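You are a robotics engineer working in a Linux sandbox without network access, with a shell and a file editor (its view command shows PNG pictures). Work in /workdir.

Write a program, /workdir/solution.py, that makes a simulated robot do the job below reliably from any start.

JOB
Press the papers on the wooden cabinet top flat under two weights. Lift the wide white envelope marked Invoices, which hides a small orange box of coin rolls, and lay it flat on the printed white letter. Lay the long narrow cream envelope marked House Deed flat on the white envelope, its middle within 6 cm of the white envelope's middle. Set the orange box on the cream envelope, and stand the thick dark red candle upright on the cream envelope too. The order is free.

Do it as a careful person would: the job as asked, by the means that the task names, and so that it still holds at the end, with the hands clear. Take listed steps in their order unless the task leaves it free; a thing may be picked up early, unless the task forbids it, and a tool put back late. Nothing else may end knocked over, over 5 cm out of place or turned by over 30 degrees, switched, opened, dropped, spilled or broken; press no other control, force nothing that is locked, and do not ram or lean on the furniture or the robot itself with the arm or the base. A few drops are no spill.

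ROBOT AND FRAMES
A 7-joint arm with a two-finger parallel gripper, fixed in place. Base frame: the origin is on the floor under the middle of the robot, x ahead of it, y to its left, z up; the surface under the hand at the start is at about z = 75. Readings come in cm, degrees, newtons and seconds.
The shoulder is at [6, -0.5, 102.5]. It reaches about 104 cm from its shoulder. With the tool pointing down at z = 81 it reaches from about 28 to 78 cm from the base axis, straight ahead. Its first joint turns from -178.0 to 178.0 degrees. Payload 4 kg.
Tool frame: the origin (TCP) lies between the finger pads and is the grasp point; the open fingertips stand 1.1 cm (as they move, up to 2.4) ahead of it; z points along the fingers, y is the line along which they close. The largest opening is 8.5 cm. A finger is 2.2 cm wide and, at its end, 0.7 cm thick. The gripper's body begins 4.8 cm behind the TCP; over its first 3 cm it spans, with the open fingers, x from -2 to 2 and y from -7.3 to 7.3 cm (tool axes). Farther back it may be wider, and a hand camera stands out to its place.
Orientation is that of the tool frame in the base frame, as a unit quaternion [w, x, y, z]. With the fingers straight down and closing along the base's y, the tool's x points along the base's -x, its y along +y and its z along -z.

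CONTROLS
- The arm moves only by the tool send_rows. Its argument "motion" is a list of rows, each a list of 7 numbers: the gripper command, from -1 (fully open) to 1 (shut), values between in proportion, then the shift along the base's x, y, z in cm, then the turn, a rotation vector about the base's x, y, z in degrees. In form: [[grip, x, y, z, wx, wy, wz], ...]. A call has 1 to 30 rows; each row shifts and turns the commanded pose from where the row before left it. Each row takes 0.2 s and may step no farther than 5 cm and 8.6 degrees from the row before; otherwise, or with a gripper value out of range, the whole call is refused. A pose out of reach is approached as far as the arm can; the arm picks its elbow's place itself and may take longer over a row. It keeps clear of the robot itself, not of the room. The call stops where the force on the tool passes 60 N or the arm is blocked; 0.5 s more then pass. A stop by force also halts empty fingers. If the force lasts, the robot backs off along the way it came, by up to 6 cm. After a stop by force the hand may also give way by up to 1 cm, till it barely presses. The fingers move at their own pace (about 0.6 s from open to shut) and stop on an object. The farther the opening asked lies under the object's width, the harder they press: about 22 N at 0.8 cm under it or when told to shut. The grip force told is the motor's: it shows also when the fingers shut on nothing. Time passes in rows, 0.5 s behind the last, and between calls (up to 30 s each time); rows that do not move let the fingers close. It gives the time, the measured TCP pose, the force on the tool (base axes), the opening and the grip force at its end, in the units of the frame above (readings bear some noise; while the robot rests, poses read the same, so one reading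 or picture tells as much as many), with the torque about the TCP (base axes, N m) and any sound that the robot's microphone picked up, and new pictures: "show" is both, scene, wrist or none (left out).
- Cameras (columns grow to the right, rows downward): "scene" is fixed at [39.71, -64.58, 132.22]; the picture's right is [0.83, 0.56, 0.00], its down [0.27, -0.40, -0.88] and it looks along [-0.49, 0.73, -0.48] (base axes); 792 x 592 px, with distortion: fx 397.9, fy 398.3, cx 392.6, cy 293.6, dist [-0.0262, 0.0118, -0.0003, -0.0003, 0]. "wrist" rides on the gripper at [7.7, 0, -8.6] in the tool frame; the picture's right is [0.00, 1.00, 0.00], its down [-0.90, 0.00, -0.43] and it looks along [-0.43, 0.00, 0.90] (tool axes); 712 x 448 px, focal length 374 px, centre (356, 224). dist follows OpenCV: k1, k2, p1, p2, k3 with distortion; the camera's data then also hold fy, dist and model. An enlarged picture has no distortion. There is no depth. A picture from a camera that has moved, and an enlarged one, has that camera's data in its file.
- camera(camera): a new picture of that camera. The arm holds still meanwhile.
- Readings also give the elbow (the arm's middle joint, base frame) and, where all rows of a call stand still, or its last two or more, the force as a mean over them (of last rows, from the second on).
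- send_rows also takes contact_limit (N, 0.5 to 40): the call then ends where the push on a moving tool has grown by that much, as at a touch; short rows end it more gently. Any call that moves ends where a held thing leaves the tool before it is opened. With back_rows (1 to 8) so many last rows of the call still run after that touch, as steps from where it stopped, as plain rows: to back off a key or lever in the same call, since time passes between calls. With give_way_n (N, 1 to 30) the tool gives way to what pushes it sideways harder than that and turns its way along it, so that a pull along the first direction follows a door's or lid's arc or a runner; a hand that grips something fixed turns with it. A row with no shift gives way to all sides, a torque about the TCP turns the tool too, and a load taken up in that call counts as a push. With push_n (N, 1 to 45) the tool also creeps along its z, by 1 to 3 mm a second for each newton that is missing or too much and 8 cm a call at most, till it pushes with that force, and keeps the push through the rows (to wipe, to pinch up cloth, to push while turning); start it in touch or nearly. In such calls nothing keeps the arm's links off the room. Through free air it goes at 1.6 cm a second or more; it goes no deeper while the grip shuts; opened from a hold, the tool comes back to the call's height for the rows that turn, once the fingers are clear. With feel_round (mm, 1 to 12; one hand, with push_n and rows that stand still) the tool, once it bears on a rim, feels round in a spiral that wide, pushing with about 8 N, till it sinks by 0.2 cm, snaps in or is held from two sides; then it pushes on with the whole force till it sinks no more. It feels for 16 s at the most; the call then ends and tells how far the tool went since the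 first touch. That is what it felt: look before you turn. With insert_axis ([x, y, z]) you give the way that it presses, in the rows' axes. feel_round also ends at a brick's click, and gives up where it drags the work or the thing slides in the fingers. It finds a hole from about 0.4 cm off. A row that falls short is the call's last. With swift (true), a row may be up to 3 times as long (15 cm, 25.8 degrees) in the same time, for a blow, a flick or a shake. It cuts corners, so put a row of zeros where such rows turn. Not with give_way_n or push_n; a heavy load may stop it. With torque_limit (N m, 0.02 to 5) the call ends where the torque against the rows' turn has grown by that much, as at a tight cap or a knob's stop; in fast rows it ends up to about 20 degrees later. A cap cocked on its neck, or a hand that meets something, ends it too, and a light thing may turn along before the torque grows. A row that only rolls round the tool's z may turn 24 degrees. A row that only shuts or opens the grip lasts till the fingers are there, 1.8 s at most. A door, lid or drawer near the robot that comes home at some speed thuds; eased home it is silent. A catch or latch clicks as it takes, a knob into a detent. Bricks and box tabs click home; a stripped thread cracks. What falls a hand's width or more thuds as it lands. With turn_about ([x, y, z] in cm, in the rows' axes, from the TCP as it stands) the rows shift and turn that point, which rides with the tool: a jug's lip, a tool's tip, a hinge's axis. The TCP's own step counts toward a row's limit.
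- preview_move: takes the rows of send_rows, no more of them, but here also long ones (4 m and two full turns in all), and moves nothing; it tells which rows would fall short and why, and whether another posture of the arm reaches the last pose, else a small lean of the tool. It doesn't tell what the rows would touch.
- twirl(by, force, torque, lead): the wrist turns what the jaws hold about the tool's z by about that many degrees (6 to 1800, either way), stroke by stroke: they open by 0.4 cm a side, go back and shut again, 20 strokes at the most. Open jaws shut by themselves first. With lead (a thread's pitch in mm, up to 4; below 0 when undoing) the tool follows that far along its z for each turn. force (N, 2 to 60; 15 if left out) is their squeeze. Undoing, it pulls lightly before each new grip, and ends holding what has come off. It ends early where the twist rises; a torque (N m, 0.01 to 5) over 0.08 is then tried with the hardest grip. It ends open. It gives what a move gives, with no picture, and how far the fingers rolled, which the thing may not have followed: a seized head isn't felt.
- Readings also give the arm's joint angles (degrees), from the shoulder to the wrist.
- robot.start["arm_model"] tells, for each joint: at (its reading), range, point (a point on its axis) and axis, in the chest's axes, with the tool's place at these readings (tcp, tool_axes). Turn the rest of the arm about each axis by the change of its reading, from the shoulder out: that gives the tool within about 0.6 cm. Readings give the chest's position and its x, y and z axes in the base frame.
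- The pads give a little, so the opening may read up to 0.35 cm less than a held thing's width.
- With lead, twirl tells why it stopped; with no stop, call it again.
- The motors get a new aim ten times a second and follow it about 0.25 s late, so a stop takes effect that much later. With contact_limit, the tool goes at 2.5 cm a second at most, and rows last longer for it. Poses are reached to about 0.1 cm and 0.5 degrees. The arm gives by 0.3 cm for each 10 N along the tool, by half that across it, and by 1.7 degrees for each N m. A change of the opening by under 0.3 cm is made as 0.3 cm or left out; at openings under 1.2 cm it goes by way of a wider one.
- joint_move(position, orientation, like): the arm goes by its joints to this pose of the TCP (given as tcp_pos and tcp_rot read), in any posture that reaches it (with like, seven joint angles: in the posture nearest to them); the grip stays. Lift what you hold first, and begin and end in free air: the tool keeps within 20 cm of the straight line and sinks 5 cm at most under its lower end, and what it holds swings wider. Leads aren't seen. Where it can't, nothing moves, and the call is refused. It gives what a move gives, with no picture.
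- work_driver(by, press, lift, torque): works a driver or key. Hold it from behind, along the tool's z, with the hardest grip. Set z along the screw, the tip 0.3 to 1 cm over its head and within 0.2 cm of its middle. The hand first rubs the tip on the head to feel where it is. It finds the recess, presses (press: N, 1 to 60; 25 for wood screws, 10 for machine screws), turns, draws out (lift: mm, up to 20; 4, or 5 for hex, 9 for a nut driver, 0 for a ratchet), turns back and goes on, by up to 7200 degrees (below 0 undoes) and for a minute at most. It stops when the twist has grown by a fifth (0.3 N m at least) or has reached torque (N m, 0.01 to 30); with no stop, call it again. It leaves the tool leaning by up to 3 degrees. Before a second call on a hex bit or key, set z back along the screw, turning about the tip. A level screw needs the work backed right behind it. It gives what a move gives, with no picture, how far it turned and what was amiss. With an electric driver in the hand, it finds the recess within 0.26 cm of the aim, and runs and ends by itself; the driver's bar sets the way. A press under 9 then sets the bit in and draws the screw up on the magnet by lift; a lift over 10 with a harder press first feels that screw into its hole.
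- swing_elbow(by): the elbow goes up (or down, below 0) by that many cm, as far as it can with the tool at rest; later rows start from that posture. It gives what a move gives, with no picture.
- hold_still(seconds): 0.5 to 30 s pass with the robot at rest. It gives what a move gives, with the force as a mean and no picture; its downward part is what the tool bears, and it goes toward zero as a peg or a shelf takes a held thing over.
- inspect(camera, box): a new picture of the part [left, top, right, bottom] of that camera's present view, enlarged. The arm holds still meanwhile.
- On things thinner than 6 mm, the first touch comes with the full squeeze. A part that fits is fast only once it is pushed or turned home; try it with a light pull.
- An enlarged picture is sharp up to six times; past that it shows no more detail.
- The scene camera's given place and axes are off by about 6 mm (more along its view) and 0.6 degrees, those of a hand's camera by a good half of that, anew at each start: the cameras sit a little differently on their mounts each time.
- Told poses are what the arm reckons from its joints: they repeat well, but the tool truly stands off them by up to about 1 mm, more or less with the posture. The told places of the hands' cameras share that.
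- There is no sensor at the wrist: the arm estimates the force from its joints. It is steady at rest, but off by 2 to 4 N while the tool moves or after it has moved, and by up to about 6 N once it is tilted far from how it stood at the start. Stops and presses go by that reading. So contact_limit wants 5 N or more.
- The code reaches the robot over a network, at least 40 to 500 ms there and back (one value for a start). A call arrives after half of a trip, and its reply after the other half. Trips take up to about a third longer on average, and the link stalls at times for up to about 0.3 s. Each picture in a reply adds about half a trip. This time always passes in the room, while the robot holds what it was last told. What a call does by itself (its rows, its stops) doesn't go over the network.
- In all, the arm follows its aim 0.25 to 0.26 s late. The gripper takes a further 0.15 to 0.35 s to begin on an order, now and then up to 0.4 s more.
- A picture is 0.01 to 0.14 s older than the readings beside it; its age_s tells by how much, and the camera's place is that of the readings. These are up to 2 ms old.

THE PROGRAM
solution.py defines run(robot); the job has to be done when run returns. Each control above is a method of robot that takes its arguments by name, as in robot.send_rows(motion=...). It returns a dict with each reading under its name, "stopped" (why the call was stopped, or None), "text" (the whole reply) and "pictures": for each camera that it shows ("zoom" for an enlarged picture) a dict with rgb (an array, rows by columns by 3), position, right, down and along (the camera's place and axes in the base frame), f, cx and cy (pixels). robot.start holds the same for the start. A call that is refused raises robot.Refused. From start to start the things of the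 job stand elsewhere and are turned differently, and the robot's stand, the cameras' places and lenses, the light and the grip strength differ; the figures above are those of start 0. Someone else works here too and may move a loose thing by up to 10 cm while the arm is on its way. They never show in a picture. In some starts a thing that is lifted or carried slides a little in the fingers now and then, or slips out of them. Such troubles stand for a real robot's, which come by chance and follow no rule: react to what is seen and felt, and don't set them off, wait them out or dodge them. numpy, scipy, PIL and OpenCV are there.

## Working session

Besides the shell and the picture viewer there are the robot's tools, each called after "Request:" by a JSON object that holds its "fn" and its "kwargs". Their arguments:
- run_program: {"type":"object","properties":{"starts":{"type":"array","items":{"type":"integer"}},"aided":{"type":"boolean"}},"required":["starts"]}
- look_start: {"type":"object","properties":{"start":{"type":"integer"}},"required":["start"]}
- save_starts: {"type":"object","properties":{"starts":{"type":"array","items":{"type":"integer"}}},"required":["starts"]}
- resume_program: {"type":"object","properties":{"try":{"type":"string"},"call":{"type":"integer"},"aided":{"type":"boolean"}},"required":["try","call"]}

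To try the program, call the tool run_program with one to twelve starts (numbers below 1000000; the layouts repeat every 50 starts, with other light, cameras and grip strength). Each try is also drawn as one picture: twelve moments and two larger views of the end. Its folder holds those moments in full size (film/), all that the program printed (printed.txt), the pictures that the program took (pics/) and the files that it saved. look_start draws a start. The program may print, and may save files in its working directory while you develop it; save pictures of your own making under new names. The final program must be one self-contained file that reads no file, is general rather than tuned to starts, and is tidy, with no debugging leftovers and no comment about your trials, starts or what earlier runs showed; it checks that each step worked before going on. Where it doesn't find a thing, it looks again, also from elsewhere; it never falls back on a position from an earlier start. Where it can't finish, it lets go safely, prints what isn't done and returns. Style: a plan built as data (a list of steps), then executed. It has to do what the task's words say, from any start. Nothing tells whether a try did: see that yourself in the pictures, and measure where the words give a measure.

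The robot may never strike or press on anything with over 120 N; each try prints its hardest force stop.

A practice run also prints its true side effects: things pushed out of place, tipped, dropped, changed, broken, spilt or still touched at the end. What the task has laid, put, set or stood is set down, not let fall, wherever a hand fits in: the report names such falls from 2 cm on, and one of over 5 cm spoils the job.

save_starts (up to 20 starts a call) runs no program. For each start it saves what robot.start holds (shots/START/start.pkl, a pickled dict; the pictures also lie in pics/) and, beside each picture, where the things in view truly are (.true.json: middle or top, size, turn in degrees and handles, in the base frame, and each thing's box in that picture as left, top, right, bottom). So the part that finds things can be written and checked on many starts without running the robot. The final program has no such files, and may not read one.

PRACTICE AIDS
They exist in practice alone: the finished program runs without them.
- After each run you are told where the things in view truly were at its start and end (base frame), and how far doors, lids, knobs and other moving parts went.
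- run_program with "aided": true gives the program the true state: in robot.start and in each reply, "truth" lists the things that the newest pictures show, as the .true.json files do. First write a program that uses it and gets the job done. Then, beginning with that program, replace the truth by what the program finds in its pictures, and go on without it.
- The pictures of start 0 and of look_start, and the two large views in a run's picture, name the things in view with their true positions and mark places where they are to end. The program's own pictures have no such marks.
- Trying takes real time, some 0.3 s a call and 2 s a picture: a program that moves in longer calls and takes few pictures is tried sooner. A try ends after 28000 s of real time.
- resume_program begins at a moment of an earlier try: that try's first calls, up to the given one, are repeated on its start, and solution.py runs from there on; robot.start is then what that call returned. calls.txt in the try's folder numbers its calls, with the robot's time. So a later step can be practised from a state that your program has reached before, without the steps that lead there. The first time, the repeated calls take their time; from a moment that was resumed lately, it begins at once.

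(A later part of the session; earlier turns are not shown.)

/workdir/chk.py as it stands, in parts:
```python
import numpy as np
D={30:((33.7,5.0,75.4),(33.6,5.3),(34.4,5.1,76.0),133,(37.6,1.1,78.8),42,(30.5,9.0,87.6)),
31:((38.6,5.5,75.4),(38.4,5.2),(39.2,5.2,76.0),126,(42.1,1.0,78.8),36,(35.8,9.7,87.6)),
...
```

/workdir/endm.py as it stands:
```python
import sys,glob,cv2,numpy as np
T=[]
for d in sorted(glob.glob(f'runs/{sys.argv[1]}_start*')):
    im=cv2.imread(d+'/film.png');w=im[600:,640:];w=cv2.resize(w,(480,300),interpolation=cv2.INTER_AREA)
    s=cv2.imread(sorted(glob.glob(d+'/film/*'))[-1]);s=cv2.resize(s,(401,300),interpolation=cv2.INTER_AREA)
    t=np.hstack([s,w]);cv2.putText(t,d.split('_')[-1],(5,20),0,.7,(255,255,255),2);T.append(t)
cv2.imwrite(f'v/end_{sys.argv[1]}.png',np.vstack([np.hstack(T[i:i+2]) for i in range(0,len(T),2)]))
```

View /workdir/v/end_027.png

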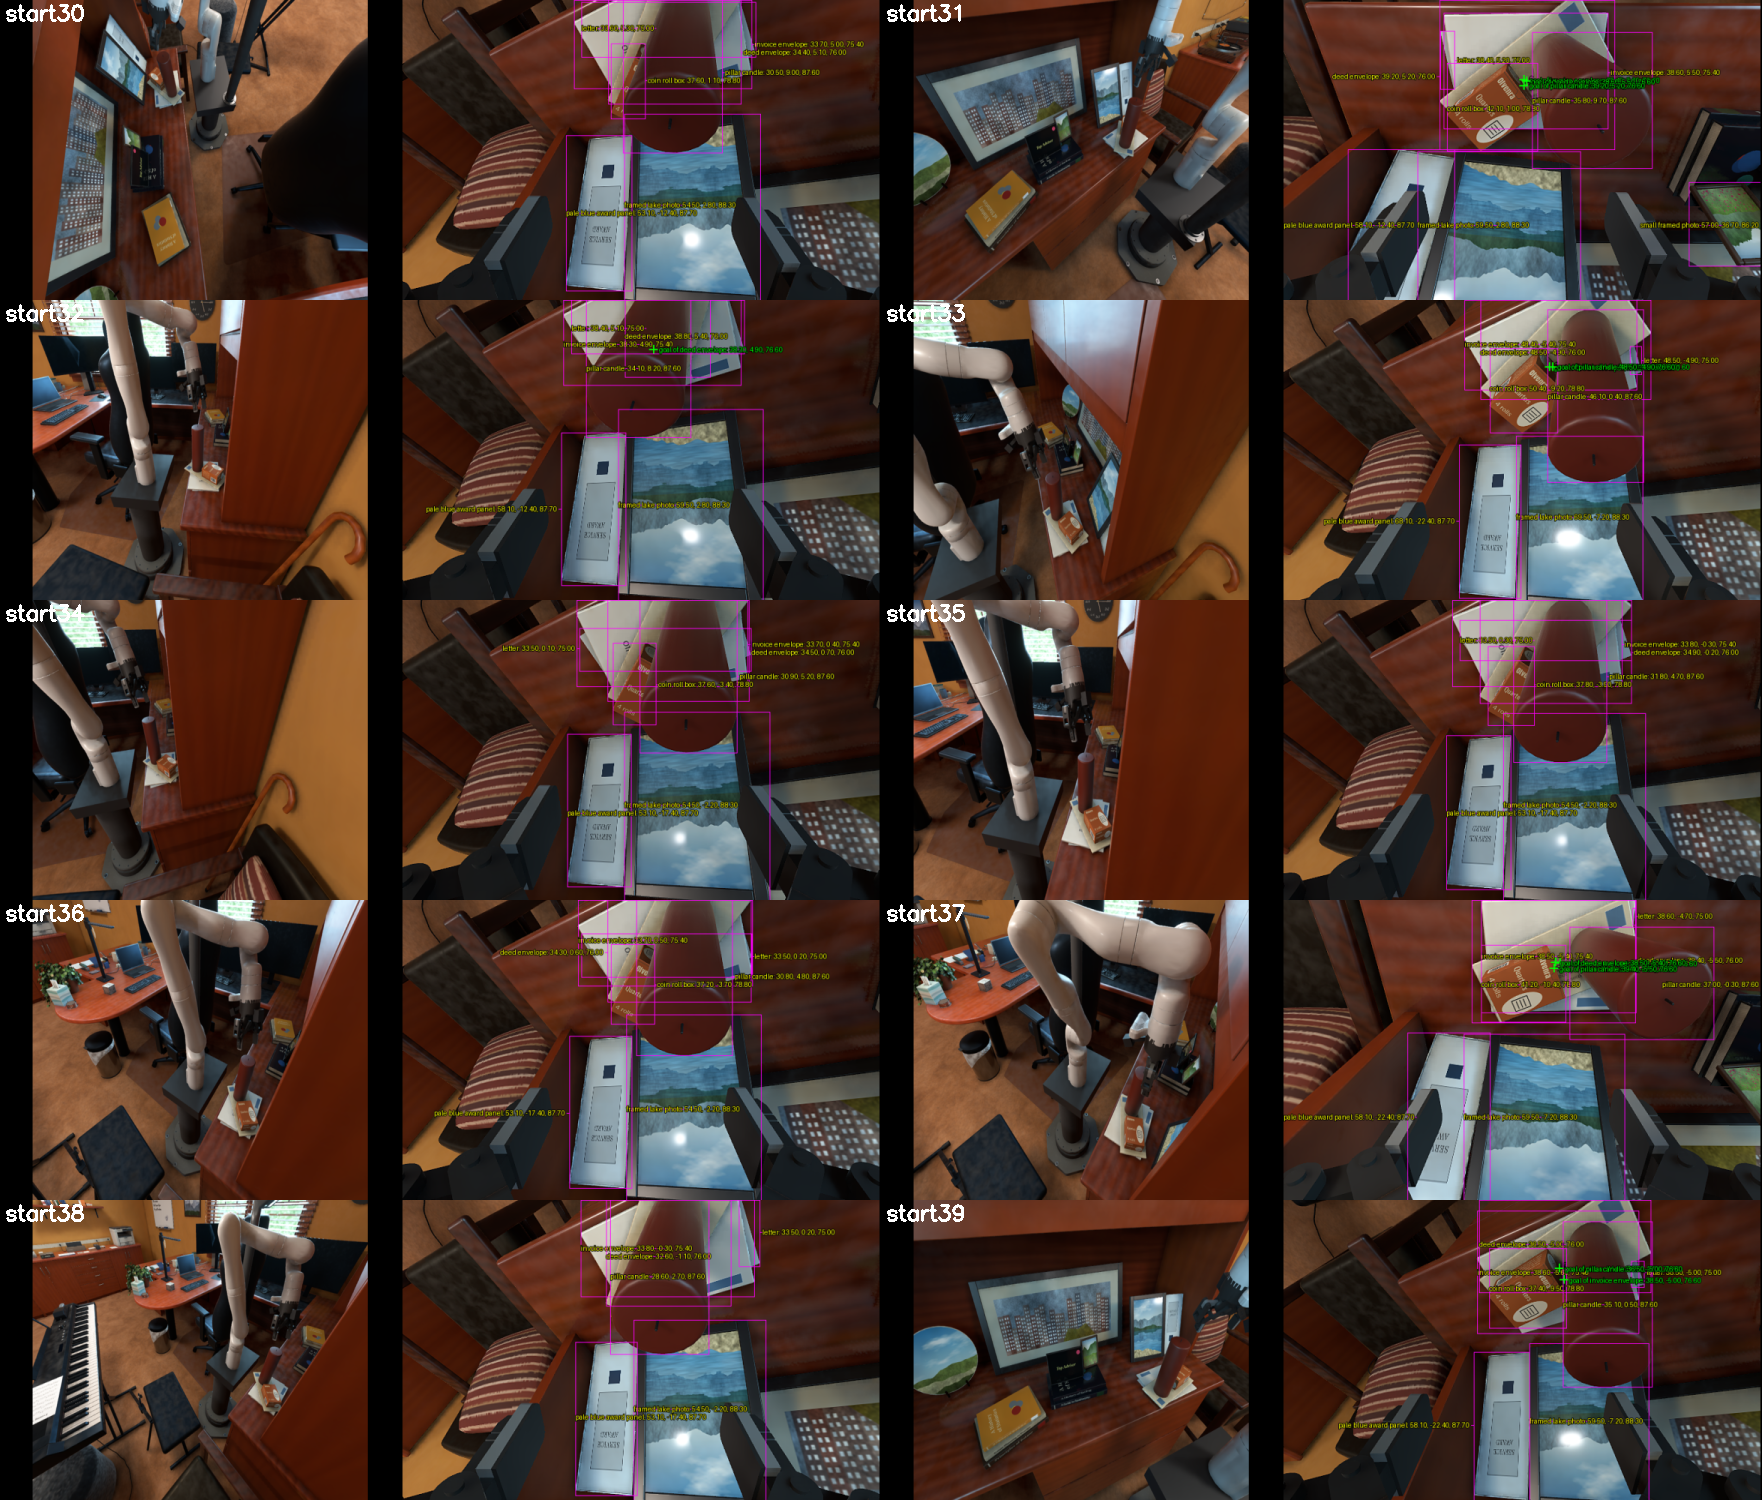

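Request:
{"fn": "run_program", "kwargs": {"starts": [40,41,42,43,44,45,46,47,48,49]}}

```text
start 40: the program ran to its end; ended at 613 s after 286 calls; force stops 0; side effects: none; picture: runs/028_start40/film.png
truly, at the start (base frame, cm): invoice envelope middle [36.5, 28.0, 80.3], turned 0.0 degrees; letter middle [38.5, 5.0, 75.0], its own corners [[32.7, -6.5, 75.0], [46.6, -5.0, 75.0], [44.3, 16.5, 75.0], [30.4, 15.0, 75.0]], 100% lying open; deed envelope middle [42.5, 73.0, 80.9], turned 90.0 degrees; coin roll box middle [36.5, 28.0, 77.5], turned 90.0 degrees; pillar candle middle [37.1, 45.5, 86.2], turned -102.0 degrees
truly, at the end (base frame, cm): invoice envelope middle [38.5, 4.9, 75.4], turned 1.0 degrees; letter middle [38.5, 5.0, 75.0], its own corners [[32.6, -6.4, 75.0], [46.5, -5.0, 75.0], [44.4, 16.5, 75.0], [30.4, 15.1, 75.0]], 100% lying open; deed envelope middle [39.8, 4.8, 76.0], turned 122.0 degrees; coin roll box middle [42.5, 0.4, 78.8], turned 31.0 degrees; pillar candle middle [37.0, 9.5, 87.6], turned -99.0 degrees; framed lake photo middle [59.5, 2.8, 88.3], turned -97.0 degrees; pale blue award panel middle [58.1, -12.4, 87.7], turned -100.0 degrees; small framed photo middle [57.0, 36.7, 86.2], turned -85.0 degrees
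truly, parts that move: lateral file upper drawer slides from 0 (shut) to 360 (open) mm: 0 at the start, 0 to 0 on the way, 0 at the end
While trying to stand the candle on the cream envelope: the red candle is slipping.
While trying to stand the candle on the cream envelope: the red candle is slipping.
The papers lie stacked under both weights.

start 41: the program ran to its end; ended at 435 s after 234 calls; force stops 0; side effects: none; picture: runs/028_start41/film.png
truly, at the start (base frame, cm): invoice envelope middle [36.5, 23.0, 80.3], turned 0.0 degrees; letter middle [38.5, 0.0, 75.0], its own corners [[32.7, -11.5, 75.0], [46.6, -10.0, 75.0], [44.3, 11.5, 75.0], [30.4, 10.0, 75.0]], 100% lying open; deed envelope middle [42.5, 68.0, 80.9], turned 90.0 degrees; pillar candle middle [32.5, 43.0, 86.2], turned 108.0 degrees; black award plaque middle [53.5, 43.9, 86.2], turned -92.0 degrees
truly, at the end (base frame, cm): invoice envelope middle [38.6, 0.6, 75.4], turned 0.0 degrees; letter middle [38.4, 0.3, 75.0], its own corners [[32.4, -11.1, 75.0], [46.4, -9.8, 75.0], [44.3, 11.7, 75.0], [30.4, 10.4, 75.0]], 100% lying open; deed envelope middle [39.4, 0.6, 76.0], turned 120.0 degrees; coin roll box middle [42.0, -3.6, 78.8], turned 30.0 degrees; pillar candle middle [36.4, 5.6, 87.6], turned 109.0 degrees; framed lake photo middle [59.5, -2.2, 88.3], turned -97.0 degrees; pale blue award panel middle [58.1, -17.4, 87.7], turned -100.0 degrees; small framed photo middle [57.0, 31.7, 86.2], turned -85.0 degrees
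truly, parts that move: hutch third door turns from 0 (shut) to 95 (open) degrees: 0 at the start, 0 to 0 on the way, 0 at the end; hutch fourth door turns from 0 (shut) to 95 (open) degrees: 0 at the start, 0 to 0 on the way, 0 at the end; lateral file upper drawer slides from 0 (shut) to 360 (open) mm: 0 at the start, 0 to 0 on the way, 0 at the end; hutch second door turns from 0 (shut) to 95 (open) degrees: 0 at the start, 0 to 0 on the way, 0 at the end
The papers lie stacked under both weights.

start 42: the program ran to its end; ended at 471 s after 226 calls; force stops 0; side effects: none; picture: runs/028_start42/film.png
truly, at the start (base frame, cm): invoice envelope middle [31.5, 18.0, 80.3], turned 0.0 degrees; letter middle [33.5, -5.0, 75.0], its own corners [[27.7, -16.5, 75.0], [41.6, -15.0, 75.0], [39.3, 6.5, 75.0], [25.4, 5.0, 75.0]], 100% lying open; deed envelope middle [37.5, 63.0, 80.9], turned 90.0 degrees; pillar candle middle [28.4, 44.3, 86.2], turned -159.0 degrees; small framed photo middle [52.0, 26.7, 86.2], turned -85.0 degrees; black award plaque middle [48.5, 38.9, 86.2], turned -92.0 degrees; hutch third door middle [42.8, 30.6, 151.0], turned to 0.0 degrees (shut 0.0, open 95.0); book middle [47.2, 34.8, 78.7], turned -93.0 degrees; book middle [46.9, 35.2, 76.2], turned -93.0 degrees
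truly, at the end (base frame, cm): invoice envelope middle [33.9, -4.3, 75.4], turned 1.0 degrees; letter middle [33.4, -4.6, 75.0], its own corners [[27.4, -16.0, 75.0], [41.4, -14.7, 75.0], [39.4, 6.8, 75.0], [25.4, 5.5, 75.0]], 100% lying open; deed envelope middle [34.7, -3.1, 76.0], turned 137.0 degrees; coin roll box middle [38.4, -6.5, 78.8], turned 47.0 degrees; pillar candle middle [30.7, 0.9, 87.6], turned -159.0 degrees; framed lake photo middle [54.5, -7.2, 88.3], turned -97.0 degrees; pale blue award panel middle [53.1, -22.4, 87.7], turned -100.0 degrees
truly, parts that move: hutch third door turns from 0 (shut) to 95 (open) degrees: 0 at the start, 0 to 0 on the way, 0 at the end; hutch fourth door turns from 0 (shut) to 95 (open) degrees: 0 at the start, 0 to 0 on the way, 0 at the end; lateral file upper drawer slides from 0 (shut) to 360 (open) mm: 0 at the start, 0 to 0 on the way, 0 at the end; hutch second door turns from 0 (shut) to 95 (open) degrees: 0 at the start, 0 to 0 on the way, 0 at the end
The papers lie stacked under both weights.

start 43: the program ran to its end; ended at 597 s after 260 calls; force stops 0; side effects: none; picture: runs/028_start43/film.png
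truly, at the start (base frame, cm): invoice envelope middle [31.5, 28.0, 80.3], turned 0.0 degrees; letter middle [33.5, 5.0, 75.0], its own corners [[27.7, -6.5, 75.0], [41.6, -5.0, 75.0], [39.3, 16.5, 75.0], [25.4, 15.0, 75.0]], 100% lying open; deed envelope middle [37.5, 73.0, 80.9], turned 90.0 degrees; pillar candle middle [32.7, 52.9, 86.2], turned -89.0 degrees; framed lake photo middle [54.5, 2.8, 88.3], turned -97.0 degrees; small framed photo middle [52.0, 36.7, 86.2], turned -85.0 degrees; hutch fourth door middle [42.8, 1.2, 151.0], turned to 0.0 degrees (shut 0.0, open 95.0); hutch third door middle [42.8, 40.6, 151.0], turned to 0.0 degrees (shut 0.0, open 95.0); black award plaque middle [48.5, 48.9, 86.2], turned -92.0 degrees
truly, at the end (base frame, cm): invoice envelope middle [33.4, 4.6, 75.4], turned -5.0 degrees; letter middle [33.5, 5.2, 75.0], its own corners [[27.6, -6.2, 75.0], [41.6, -4.8, 75.0], [39.4, 16.7, 75.0], [25.5, 15.3, 75.0]], 100% lying open; deed envelope middle [33.7, 4.6, 76.0], turned 129.0 degrees; coin roll box middle [36.8, 0.6, 78.8], turned 39.0 degrees; pillar candle middle [30.0, 8.9, 87.6], turned -91.0 degrees; framed lake photo middle [54.5, 2.8, 88.3], turned -97.0 degrees; pale blue award panel middle [53.1, -12.4, 87.7], turned -100.0 degrees
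truly, parts that move: hutch fourth door turns from 0 (shut) to 95 (open) degrees: 0 at the start, 0 to 0 on the way, 0 at the end; hutch third door turns from 0 (shut) to 95 (open) degrees: 0 at the start, 0 to 0 on the way, 0 at the end; lateral file upper drawer slides from 0 (shut) to 360 (open) mm: 0 at the start, 0 to 0 on the way, 0 at the end; hutch second door turns from 0 (shut) to 95 (open) degrees: 0 at the start, 0 to 0 on the way, 0 at the end
While trying to set the orange box on the cream envelope: the orange box is slipping.
The papers lie stacked under both weights.

start 44: the program ran to its end; ended at 551 s after 262 calls; force stops 0; side effects: none; picture: runs/028_start44/film.png
truly, at the start (base frame, cm): invoice envelope middle [31.5, 28.0, 80.3], turned 0.0 degrees; letter middle [33.5, 5.0, 75.0], its own corners [[27.7, -6.5, 75.0], [41.6, -5.0, 75.0], [39.3, 16.5, 75.0], [25.4, 15.0, 75.0]], 100% lying open; deed envelope middle [37.5, 73.0, 80.9], turned 90.0 degrees; pillar candle middle [30.6, 50.7, 86.2], turned -143.0 degrees; framed lake photo middle [54.5, 2.8, 88.3], turned -97.0 degrees; pale blue award panel middle [53.1, -12.4, 87.7], turned -100.0 degrees; small framed photo middle [52.0, 36.7, 86.2], turned -85.0 degrees; hutch fourth door middle [42.8, 1.2, 151.0], turned to 0.0 degrees (shut 0.0, open 95.0)
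truly, at the end (base frame, cm): invoice envelope middle [33.4, 4.2, 75.4], turned 1.0 degrees; letter middle [33.5, 4.9, 75.0], its own corners [[27.6, -6.6, 75.0], [41.6, -5.2, 75.0], [39.4, 16.3, 75.0], [25.4, 14.9, 75.0]], 100% lying open; deed envelope middle [33.4, 3.8, 76.0], turned 131.0 degrees; coin roll box middle [36.5, 0.1, 78.8], turned 41.0 degrees; pillar candle middle [29.7, 8.0, 87.6], turned -145.0 degrees; framed lake photo middle [54.5, 2.8, 88.3], turned -97.0 degrees; pale blue award panel middle [53.1, -12.4, 87.7], turned -100.0 degrees; small framed photo middle [52.0, 36.7, 86.2], turned -85.0 degrees
truly, parts that move: hutch fourth door turns from 0 (shut) to 95 (open) degrees: 0 at the start, 0 to 0 on the way, 0 at the end; hutch third door turns from 0 (shut) to 95 (open) degrees: 0 at the start, 0 to 0 on the way, 0 at the end; lateral file upper drawer slides from 0 (shut) to 360 (open) mm: 0 at the start, 0 to 0 on the way, 0 at the end; hutch second door turns from 0 (shut) to 95 (open) degrees: 0 at the start, 0 to 0 on the way, 0 at the end
While trying to set the orange box on the cream envelope: the orange box is no longer where it was.
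The papers lie stacked under both weights.

start 45: the program ran to its end; ended at 399 s after 202 calls; force stops 0; side effects: none; picture: runs/028_start45/film.png
truly, at the start (base frame, cm): invoice envelope middle [46.5, 18.0, 80.3], turned 0.0 degrees; letter middle [48.5, -5.0, 75.0], its own corners [[42.7, -16.5, 75.0], [56.6, -15.0, 75.0], [54.3, 6.5, 75.0], [40.4, 5.0, 75.0]], 100% lying open; deed envelope middle [52.5, 63.0, 80.9], turned 90.0 degrees; pillar candle middle [45.1, 35.1, 86.2], turned -131.0 degrees; black award plaque middle [63.5, 38.9, 86.2], turned -92.0 degrees
truly, at the end (base frame, cm): invoice envelope middle [48.7, -5.2, 75.4], turned 1.0 degrees; letter middle [48.6, -4.7, 75.0], its own corners [[42.8, -16.2, 75.0], [56.7, -14.6, 75.0], [54.3, 6.8, 75.0], [40.4, 5.3, 75.0]], 100% lying open; deed envelope middle [49.1, -5.0, 76.0], turned 100.0 degrees; coin roll box middle [49.9, -10.1, 78.8], turned 10.0 degrees; pillar candle middle [48.1, 0.5, 87.6], turned -131.0 degrees; framed lake photo middle [69.5, -7.2, 88.3], turned -97.0 degrees; pale blue award panel middle [68.1, -22.4, 87.7], turned -100.0 degrees; small framed photo middle [67.0, 26.7, 86.2], turned -85.0 degrees
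truly, parts that move: chair backrest turns from 0 (shut) to 25 (open) degrees: -0 at the start, -0 to -0 on the way, -0 at the end; lateral file upper drawer slides from 0 (shut) to 360 (open) mm: 0 at the start, 0 to 0 on the way, 0 at the end; hutch third door turns from 0 (shut) to 95 (open) degrees: 0 at the start, 0 to 0 on the way, 0 at the end; hutch fourth door turns from 0 (shut) to 95 (open) degrees: 0 at the start, 0 to 0 on the way, 0 at the end
The papers lie stacked under both weights.

start 46: the program ran to its end; ended at 541 s after 274 calls; force stops 0; side effects: none; picture: runs/028_start46/film.png
truly, at the start (base frame, cm): invoice envelope middle [31.5, 23.0, 80.3], turned 0.0 degrees; letter middle [33.5, 0.0, 75.0], its own corners [[27.7, -11.5, 75.0], [41.6, -10.0, 75.0], [39.3, 11.5, 75.0], [25.4, 10.0, 75.0]], 100% lying open; deed envelope middle [37.5, 68.0, 80.9], turned 90.0 degrees; coin roll box middle [31.5, 23.0, 77.5], turned 90.0 degrees; pillar candle middle [30.3, 49.0, 86.2], turned 157.0 degrees; black award plaque middle [48.5, 43.9, 86.2], turned -92.0 degrees
truly, at the end (base frame, cm): invoice envelope middle [33.7, -0.6, 75.4], turned 1.0 degrees; letter middle [33.5, 0.0, 75.0], its own corners [[27.8, -11.5, 75.0], [41.7, -10.0, 75.0], [39.3, 11.5, 75.0], [25.4, 9.9, 75.0]], 100% lying open; deed envelope middle [33.2, -0.9, 76.0], turned 134.0 degrees; coin roll box middle [36.5, -4.9, 78.8], turned 44.0 degrees; pillar candle middle [29.1, 3.2, 87.6], turned 156.0 degrees; framed lake photo middle [54.5, -2.2, 88.3], turned -97.0 degrees; pale blue award panel middle [53.1, -17.4, 87.7], turned -100.0 degrees
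truly, parts that move: hutch third door turns from 0 (shut) to 95 (open) degrees: 0 at the start, 0 to 0 on the way, 0 at the end; hutch fourth door turns from 0 (shut) to 95 (open) degrees: 0 at the start, 0 to 0 on the way, 0 at the end; lateral file upper drawer slides from 0 (shut) to 360 (open) mm: 0 at the start, 0 to 0 on the way, 0 at the end; hutch second door turns from 0 (shut) to 95 (open) degrees: 0 at the start, 0 to 0 on the way, 0 at the end
While trying to set the orange box on the cream envelope: the orange box is slipping.
While trying to set the orange box on the cream envelope: the orange box is no longer where it was.
The papers lie stacked under both weights.

start 47: the program ran to its end; ended at 409 s after 224 calls; force stops 0; side effects: none; picture: runs/028_start47/film.png
truly, at the start (base frame, cm): invoice envelope middle [31.5, 23.0, 80.3], turned 0.0 degrees; letter middle [33.5, 0.0, 75.0], its own corners [[27.7, -11.5, 75.0], [41.6, -10.0, 75.0], [39.3, 11.5, 75.0], [25.4, 10.0, 75.0]], 100% lying open; deed envelope middle [37.5, 68.0, 80.9], turned 90.0 degrees; pillar candle middle [31.7, 40.1, 86.2], turned -100.0 degrees; black award plaque middle [48.5, 43.9, 86.2], turned -92.0 degrees; small framed photo middle [52.0, 31.7, 86.2], turned -85.0 degrees; book middle [47.2, 39.8, 78.7], turned -93.0 degrees; book middle [46.9, 40.2, 76.2], turned -93.0 degrees
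truly, at the end (base frame, cm): invoice envelope middle [33.7, -0.2, 75.4], turned 0.0 degrees; letter middle [33.5, 0.0, 75.0], its own corners [[27.6, -11.5, 75.0], [41.5, -10.0, 75.0], [39.4, 11.4, 75.0], [25.4, 10.0, 75.0]], 100% lying open; deed envelope middle [34.2, -0.4, 76.0], turned 126.0 degrees; coin roll box middle [37.1, -4.3, 78.8], turned 35.0 degrees; pillar candle middle [30.8, 4.3, 87.6], turned -100.0 degrees; framed lake photo middle [54.5, -2.2, 88.3], turned -97.0 degrees; pale blue award panel middle [53.1, -17.4, 87.7], turned -100.0 degrees
truly, parts that move: hutch third door turns from 0 (shut) to 95 (open) degrees: 0 at the start, 0 to 0 on the way, 0 at the end; hutch fourth door turns from 0 (shut) to 95 (open) degrees: 0 at the start, 0 to 0 on the way, 0 at the end; lateral file upper drawer slides from 0 (shut) to 360 (open) mm: 0 at the start, 0 to 0 on the way, 0 at the end; hutch second door turns from 0 (shut) to 95 (open) degrees: 0 at the start, 0 to 0 on the way, 0 at the end
The papers lie stacked under both weights.

start 48: the program ran to its end; ended at 483 s after 240 calls; force stops 0; side effects: none; picture: runs/028_start48/film.png
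truly, at the start (base frame, cm): invoice envelope middle [31.5, 23.0, 80.3], turned 0.0 degrees; letter middle [33.5, 0.0, 75.0], its own corners [[27.7, -11.5, 75.0], [41.6, -10.0, 75.0], [39.3, 11.5, 75.0], [25.4, 10.0, 75.0]], 100% lying open; deed envelope middle [37.5, 68.0, 80.9], turned 90.0 degrees; pillar candle middle [29.1, 39.4, 86.2], turned -69.0 degrees; black award plaque middle [48.5, 43.9, 86.2], turned -92.0 degrees; small framed photo middle [52.0, 31.7, 86.2], turned -85.0 degrees; book middle [47.2, 39.8, 78.7], turned -93.0 degrees; book middle [46.9, 40.2, 76.2], turned -93.0 degrees; book middle [40.2, 68.6, 79.8], turned -74.0 degrees; book middle [40.1, 68.5, 78.1], turned -71.0 degrees
truly, at the end (base frame, cm): invoice envelope middle [33.7, -0.6, 75.4], turned 1.0 degrees; letter middle [33.6, 0.2, 75.0], its own corners [[27.8, -11.3, 75.0], [41.7, -9.8, 75.0], [39.3, 11.7, 75.0], [25.4, 10.1, 75.0]], 100% lying open; deed envelope middle [34.3, 0.1, 76.0], turned 122.0 degrees; coin roll box middle [36.8, -4.3, 78.8], turned -149.0 degrees; pillar candle middle [31.1, 5.0, 87.6], turned -69.0 degrees; framed lake photo middle [54.5, -2.2, 88.3], turned -97.0 degrees; pale blue award panel middle [53.1, -17.4, 87.7], turned -100.0 degrees
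truly, parts that move: lateral file upper drawer slides from 0 (shut) to 360 (open) mm: 0 at the start, 0 to 0 on the way, 0 at the end
While trying to set the orange box on the cream envelope: the orange box is no longer where it was.
The papers lie stacked under both weights.

start 49: the program ran to its end; ended at 457 s after 225 calls; force stops 0; side effects: none; picture: runs/028_start49/film.png
truly, at the start (base frame, cm): invoice envelope middle [31.5, 18.0, 80.3], turned 0.0 degrees; letter middle [33.5, -5.0, 75.0], its own corners [[27.7, -16.5, 75.0], [41.6, -15.0, 75.0], [39.3, 6.5, 75.0], [25.4, 5.0, 75.0]], 100% lying open; deed envelope middle [37.5, 63.0, 80.9], turned 90.0 degrees; pillar candle middle [27.0, 38.8, 86.2], turned -87.0 degrees; black award plaque middle [48.5, 38.9, 86.2], turned -92.0 degrees; small framed photo middle [52.0, 26.7, 86.2], turned -85.0 degrees; book middle [47.2, 34.8, 78.7], turned -93.0 degrees; book middle [46.9, 35.2, 76.2], turned -93.0 degrees; framed city print middle [70.5, 35.0, 93.0], turned -90.0 degrees; book middle [40.2, 63.6, 79.8], turned -74.0 degrees; framed lake photo middle [54.5, -7.2, 88.3], turned -97.0 degrees; book middle [40.1, 63.5, 78.1], turned -71.0 degrees
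truly, at the end (base frame, cm): invoice envelope middle [33.0, -5.1, 75.4], turned -3.0 degrees; letter middle [33.4, -5.1, 75.0], its own corners [[27.5, -16.6, 75.0], [41.4, -15.2, 75.0], [39.4, 6.3, 75.0], [25.4, 4.9, 75.0]], 100% lying open; deed envelope middle [32.7, -5.8, 76.0], turned 111.0 degrees; coin roll box middle [34.6, -10.5, 78.8], turned 21.0 degrees; pillar candle middle [31.0, -0.4, 87.6], turned -86.0 degrees; framed lake photo middle [54.5, -7.2, 88.3], turned -97.0 degrees; pale blue award panel middle [53.1, -22.4, 87.7], turned -100.0 degrees; small framed photo middle [52.0, 26.7, 86.2], turned -85.0 degrees
truly, parts that move: hutch third door turns from 0 (shut) to 95 (open) degrees: 0 at the start, 0 to 0 on the way, 0 at the end; hutch fourth door turns from 0 (shut) to 95 (open) degrees: 0 at the start, 0 to 0 on the way, 0 at the end; lateral file upper drawer slides from 0 (shut) to 360 (open) mm: 0 at the start, 0 to 0 on the way, 0 at the end
The papers lie stacked under both weights.
```

```bash
cd /workdir; python3 - <<'E'
import re
s=open('chk.py').read()
new='''D={40:((38.5,4.9,75.4),(38.5,5.0),(39.8,4.8,76.0),122,(42.5,.4,78.8),31,(37.0,9.5,87.6)),
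41:((38.6,.6,75.4),(38.4,.3),(39.4,.6,76.0),120,(42.0,-3.6,78.8),30,(36.4,5.6,87.6)),
42:((33.9,-4.3,75.4),(33.4,-4.6),(34.7,-3.1,76.0),137,(38.4,-6.5,78.8),47,(30.7,.9,87.6)),
43:((33.4,4.6,75.4),(33.5,5.2),(33.7,4.6,76.0),129,(36.8,.6,78.8),39,(30.0,8.9,87.6)),
44:((33.4,4.2,75.4),(33.5,4.9),(33.4,3.8,76.0),131,(36.5,.1,78.8),41,(29.7,8.0,87.6)),
45:((48.7,-5.2,75.4),(48.6,-4.7),(49.1,-5.0,76.0),100,(49.9,-10.1,78.8),10,(48.1,.5,87.6)),
46:((33.7,-.6,75.4),(33.5,0),(33.2,-.9,76.0),134,(36.5,-4.9,78.8),44,(29.1,3.2,87.6)),
47:((33.7,-.2,75.4),(33.5,0),(34.2,-.4,76.0),126,(37.1,-4.3,78.8),35,(30.8,4.3,87.6)),
48:((33.7,-.6,75.4),(33.6,.2),(34.3,.1,76.0),122,(36.8,-4.3,78.8),-149,(31.1,5.0,87.6)),
49:((33.0,-5.1,75.4),(33.4,-5.1),(32.7,-5.8,76.0),111,(34.6,-10.5,78.8),21,(31.0,-.4,87.6))}
'''
exec('import numpy as np\n'+new+s[s.index('for s,'):])
E
python3 endm.py 028; grep -H While runs/02[78]_start*/printed.txt | cut -c1-170; cmp solution.py runs/028_start49/solution.py && cmp solution.py runs/027_start30/solution.py && echo "tested file = final file"
```

```text
40 inv-letter 0.1 deed-inv 1.3 box (-5.2, 0.0) candle (5.5, -0.1) feet 76.3 76.3
41 inv-letter 0.4 deed-inv 0.8 box (-4.9, -0.2) candle (5.8, 0.1) feet 76.3 76.3
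42 inv-letter 0.6 deed-inv 1.4 box (-5.0, -0.0) candle (5.7, -0.2) feet 76.3 76.3
43 inv-letter 0.6 deed-inv 0.3 box (-5.1, 0.1) candle (5.7, 0.2) feet 76.3 76.3
44 inv-letter 0.7 deed-inv 0.4 box (-4.8, 0.1) candle (5.6, 0.0) feet 76.3 76.3
45 inv-letter 0.5 deed-inv 0.4 box (-5.2, 0.1) candle (5.6, 0.0) feet 76.3 76.3
46 inv-letter 0.6 deed-inv 0.6 box (-5.2, 0.4) candle (5.8, 0.1) feet 76.3 76.3
47 inv-letter 0.3 deed-inv 0.5 box (-4.9, -0.1) candle (5.8, -0.0) feet 76.3 76.3
48 inv-letter 0.8 deed-inv 0.9 box (-5.1, 0.2) candle (5.9, 0.1) feet 76.3 76.3
49 inv-letter 0.4 deed-inv 0.8 box (-5.1, -0.1) candle (5.7, -0.3) feet 76.3 76.3
runs/027_start31/printed.txt:While trying to set the orange box on the cream envelope: the orange box is slipping.
runs/027_start36/printed.txt:While trying to set the orange box on the cream envelope: the orange box is no longer where it was.
runs/027_start38/printed.txt:While trying to lay the cream envelope on the white one: the arm finds no free way.
runs/028_start40/printed.txt:While trying to stand the candle on the cream envelope: the red candle is slipping.
runs/028_start40/printed.txt:While trying to stand the candle on the cream envelope: the red candle is slipping.
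runs/028_start43/printed.txt:While trying to set the orange box on the cream envelope: the orange box is slipping.
runs/028_start44/printed.txt:While trying to set the orange box on the cream envelope: the orange box is no longer where it was.
runs/028_start46/printed.txt:While trying to set the orange box on the cream envelope: the orange box is slipping.
runs/028_start46/printed.txt:While trying to set the orange box on the cream envelope: the orange box is no longer where it was.
runs/028_start48/printed.txt:While trying to set the orange box on the cream envelope: the orange box is no longer where it was.
tested file = final file
```

View /workdir/v/end_028.png

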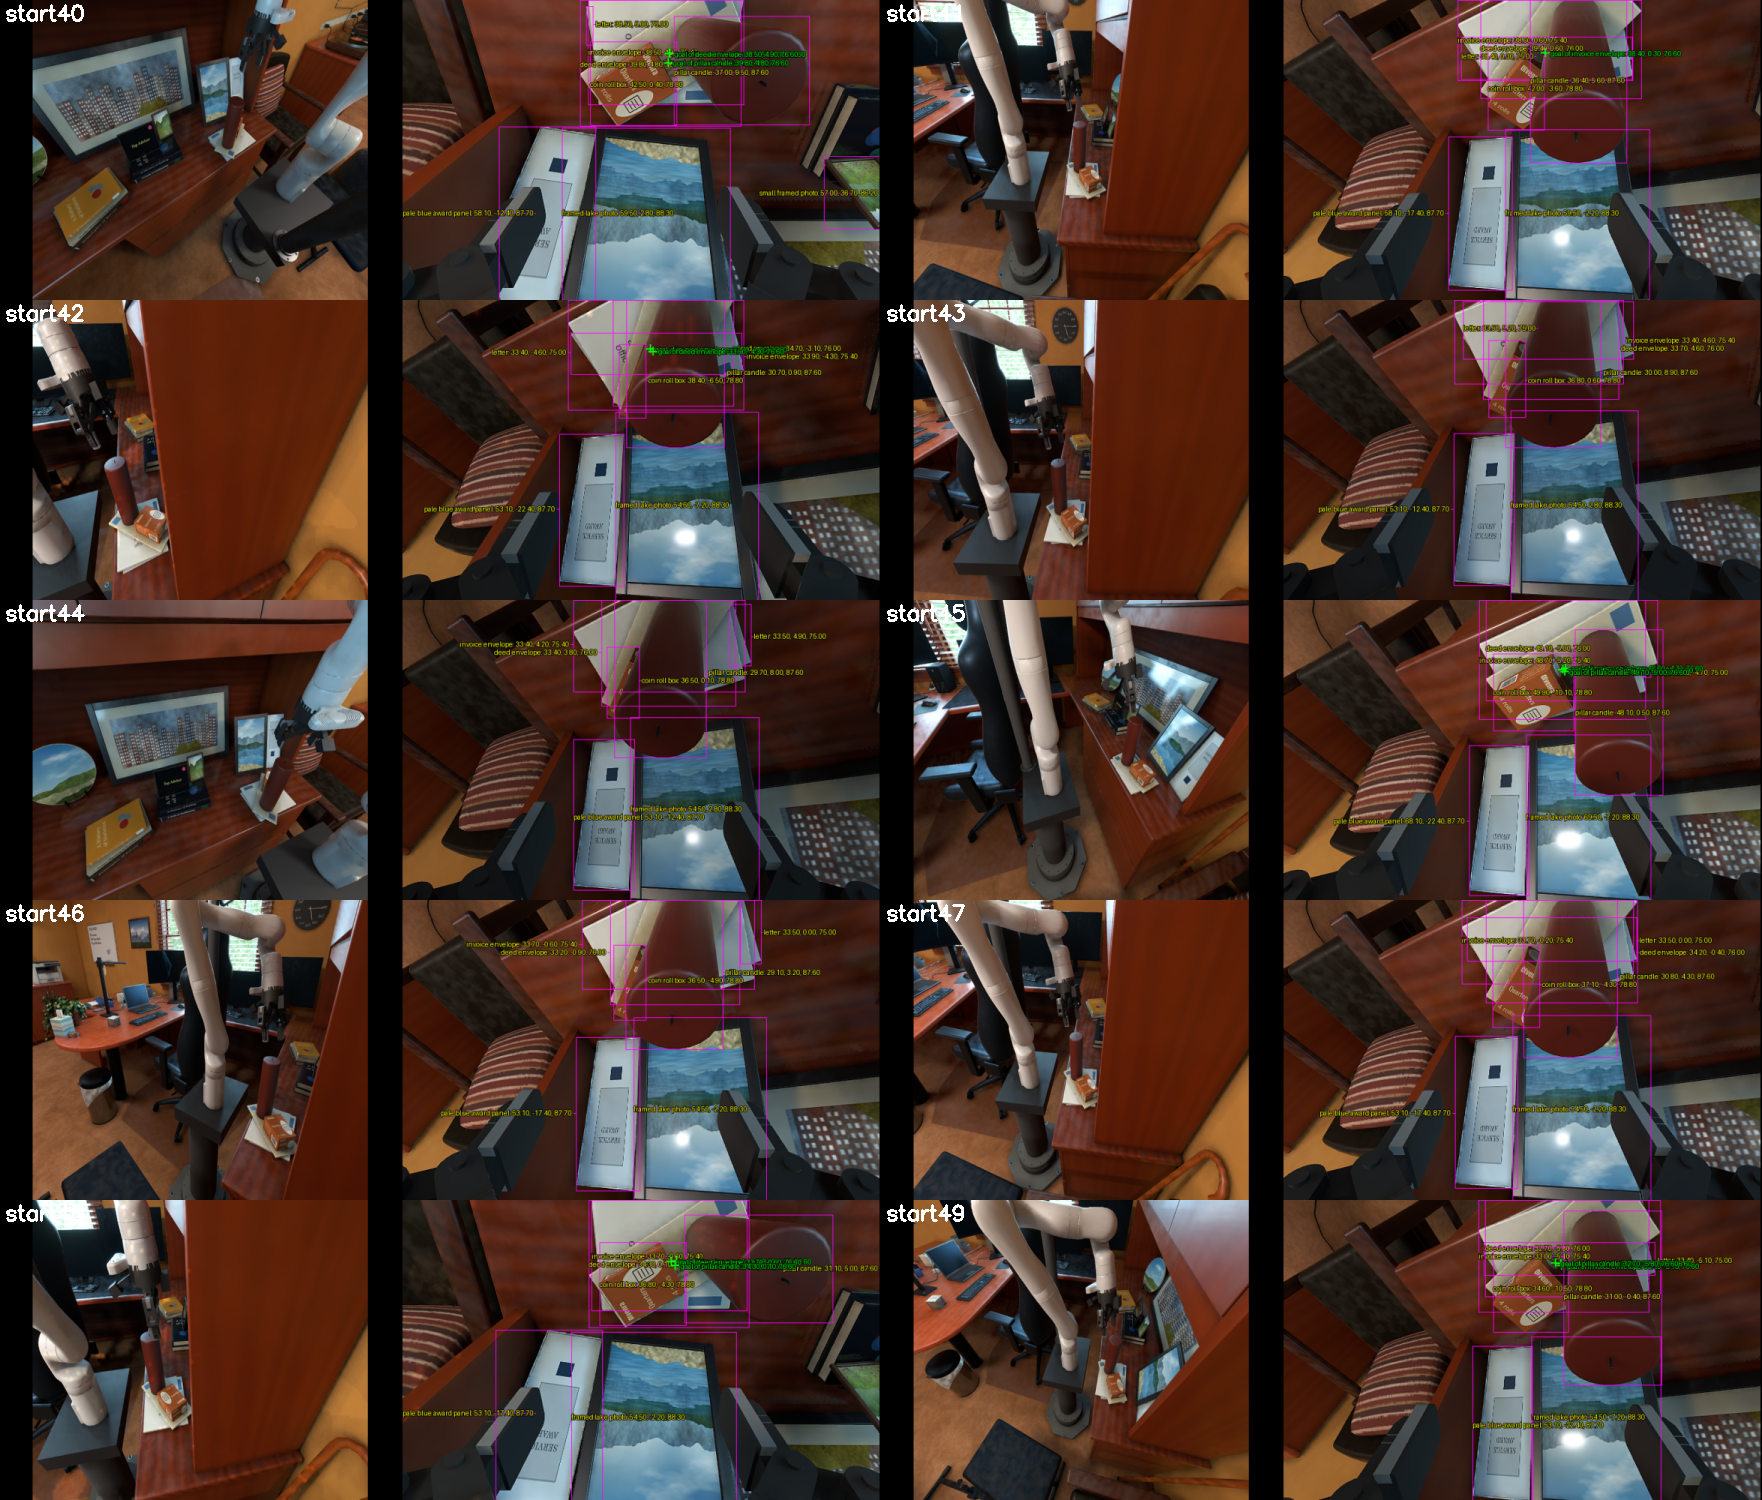

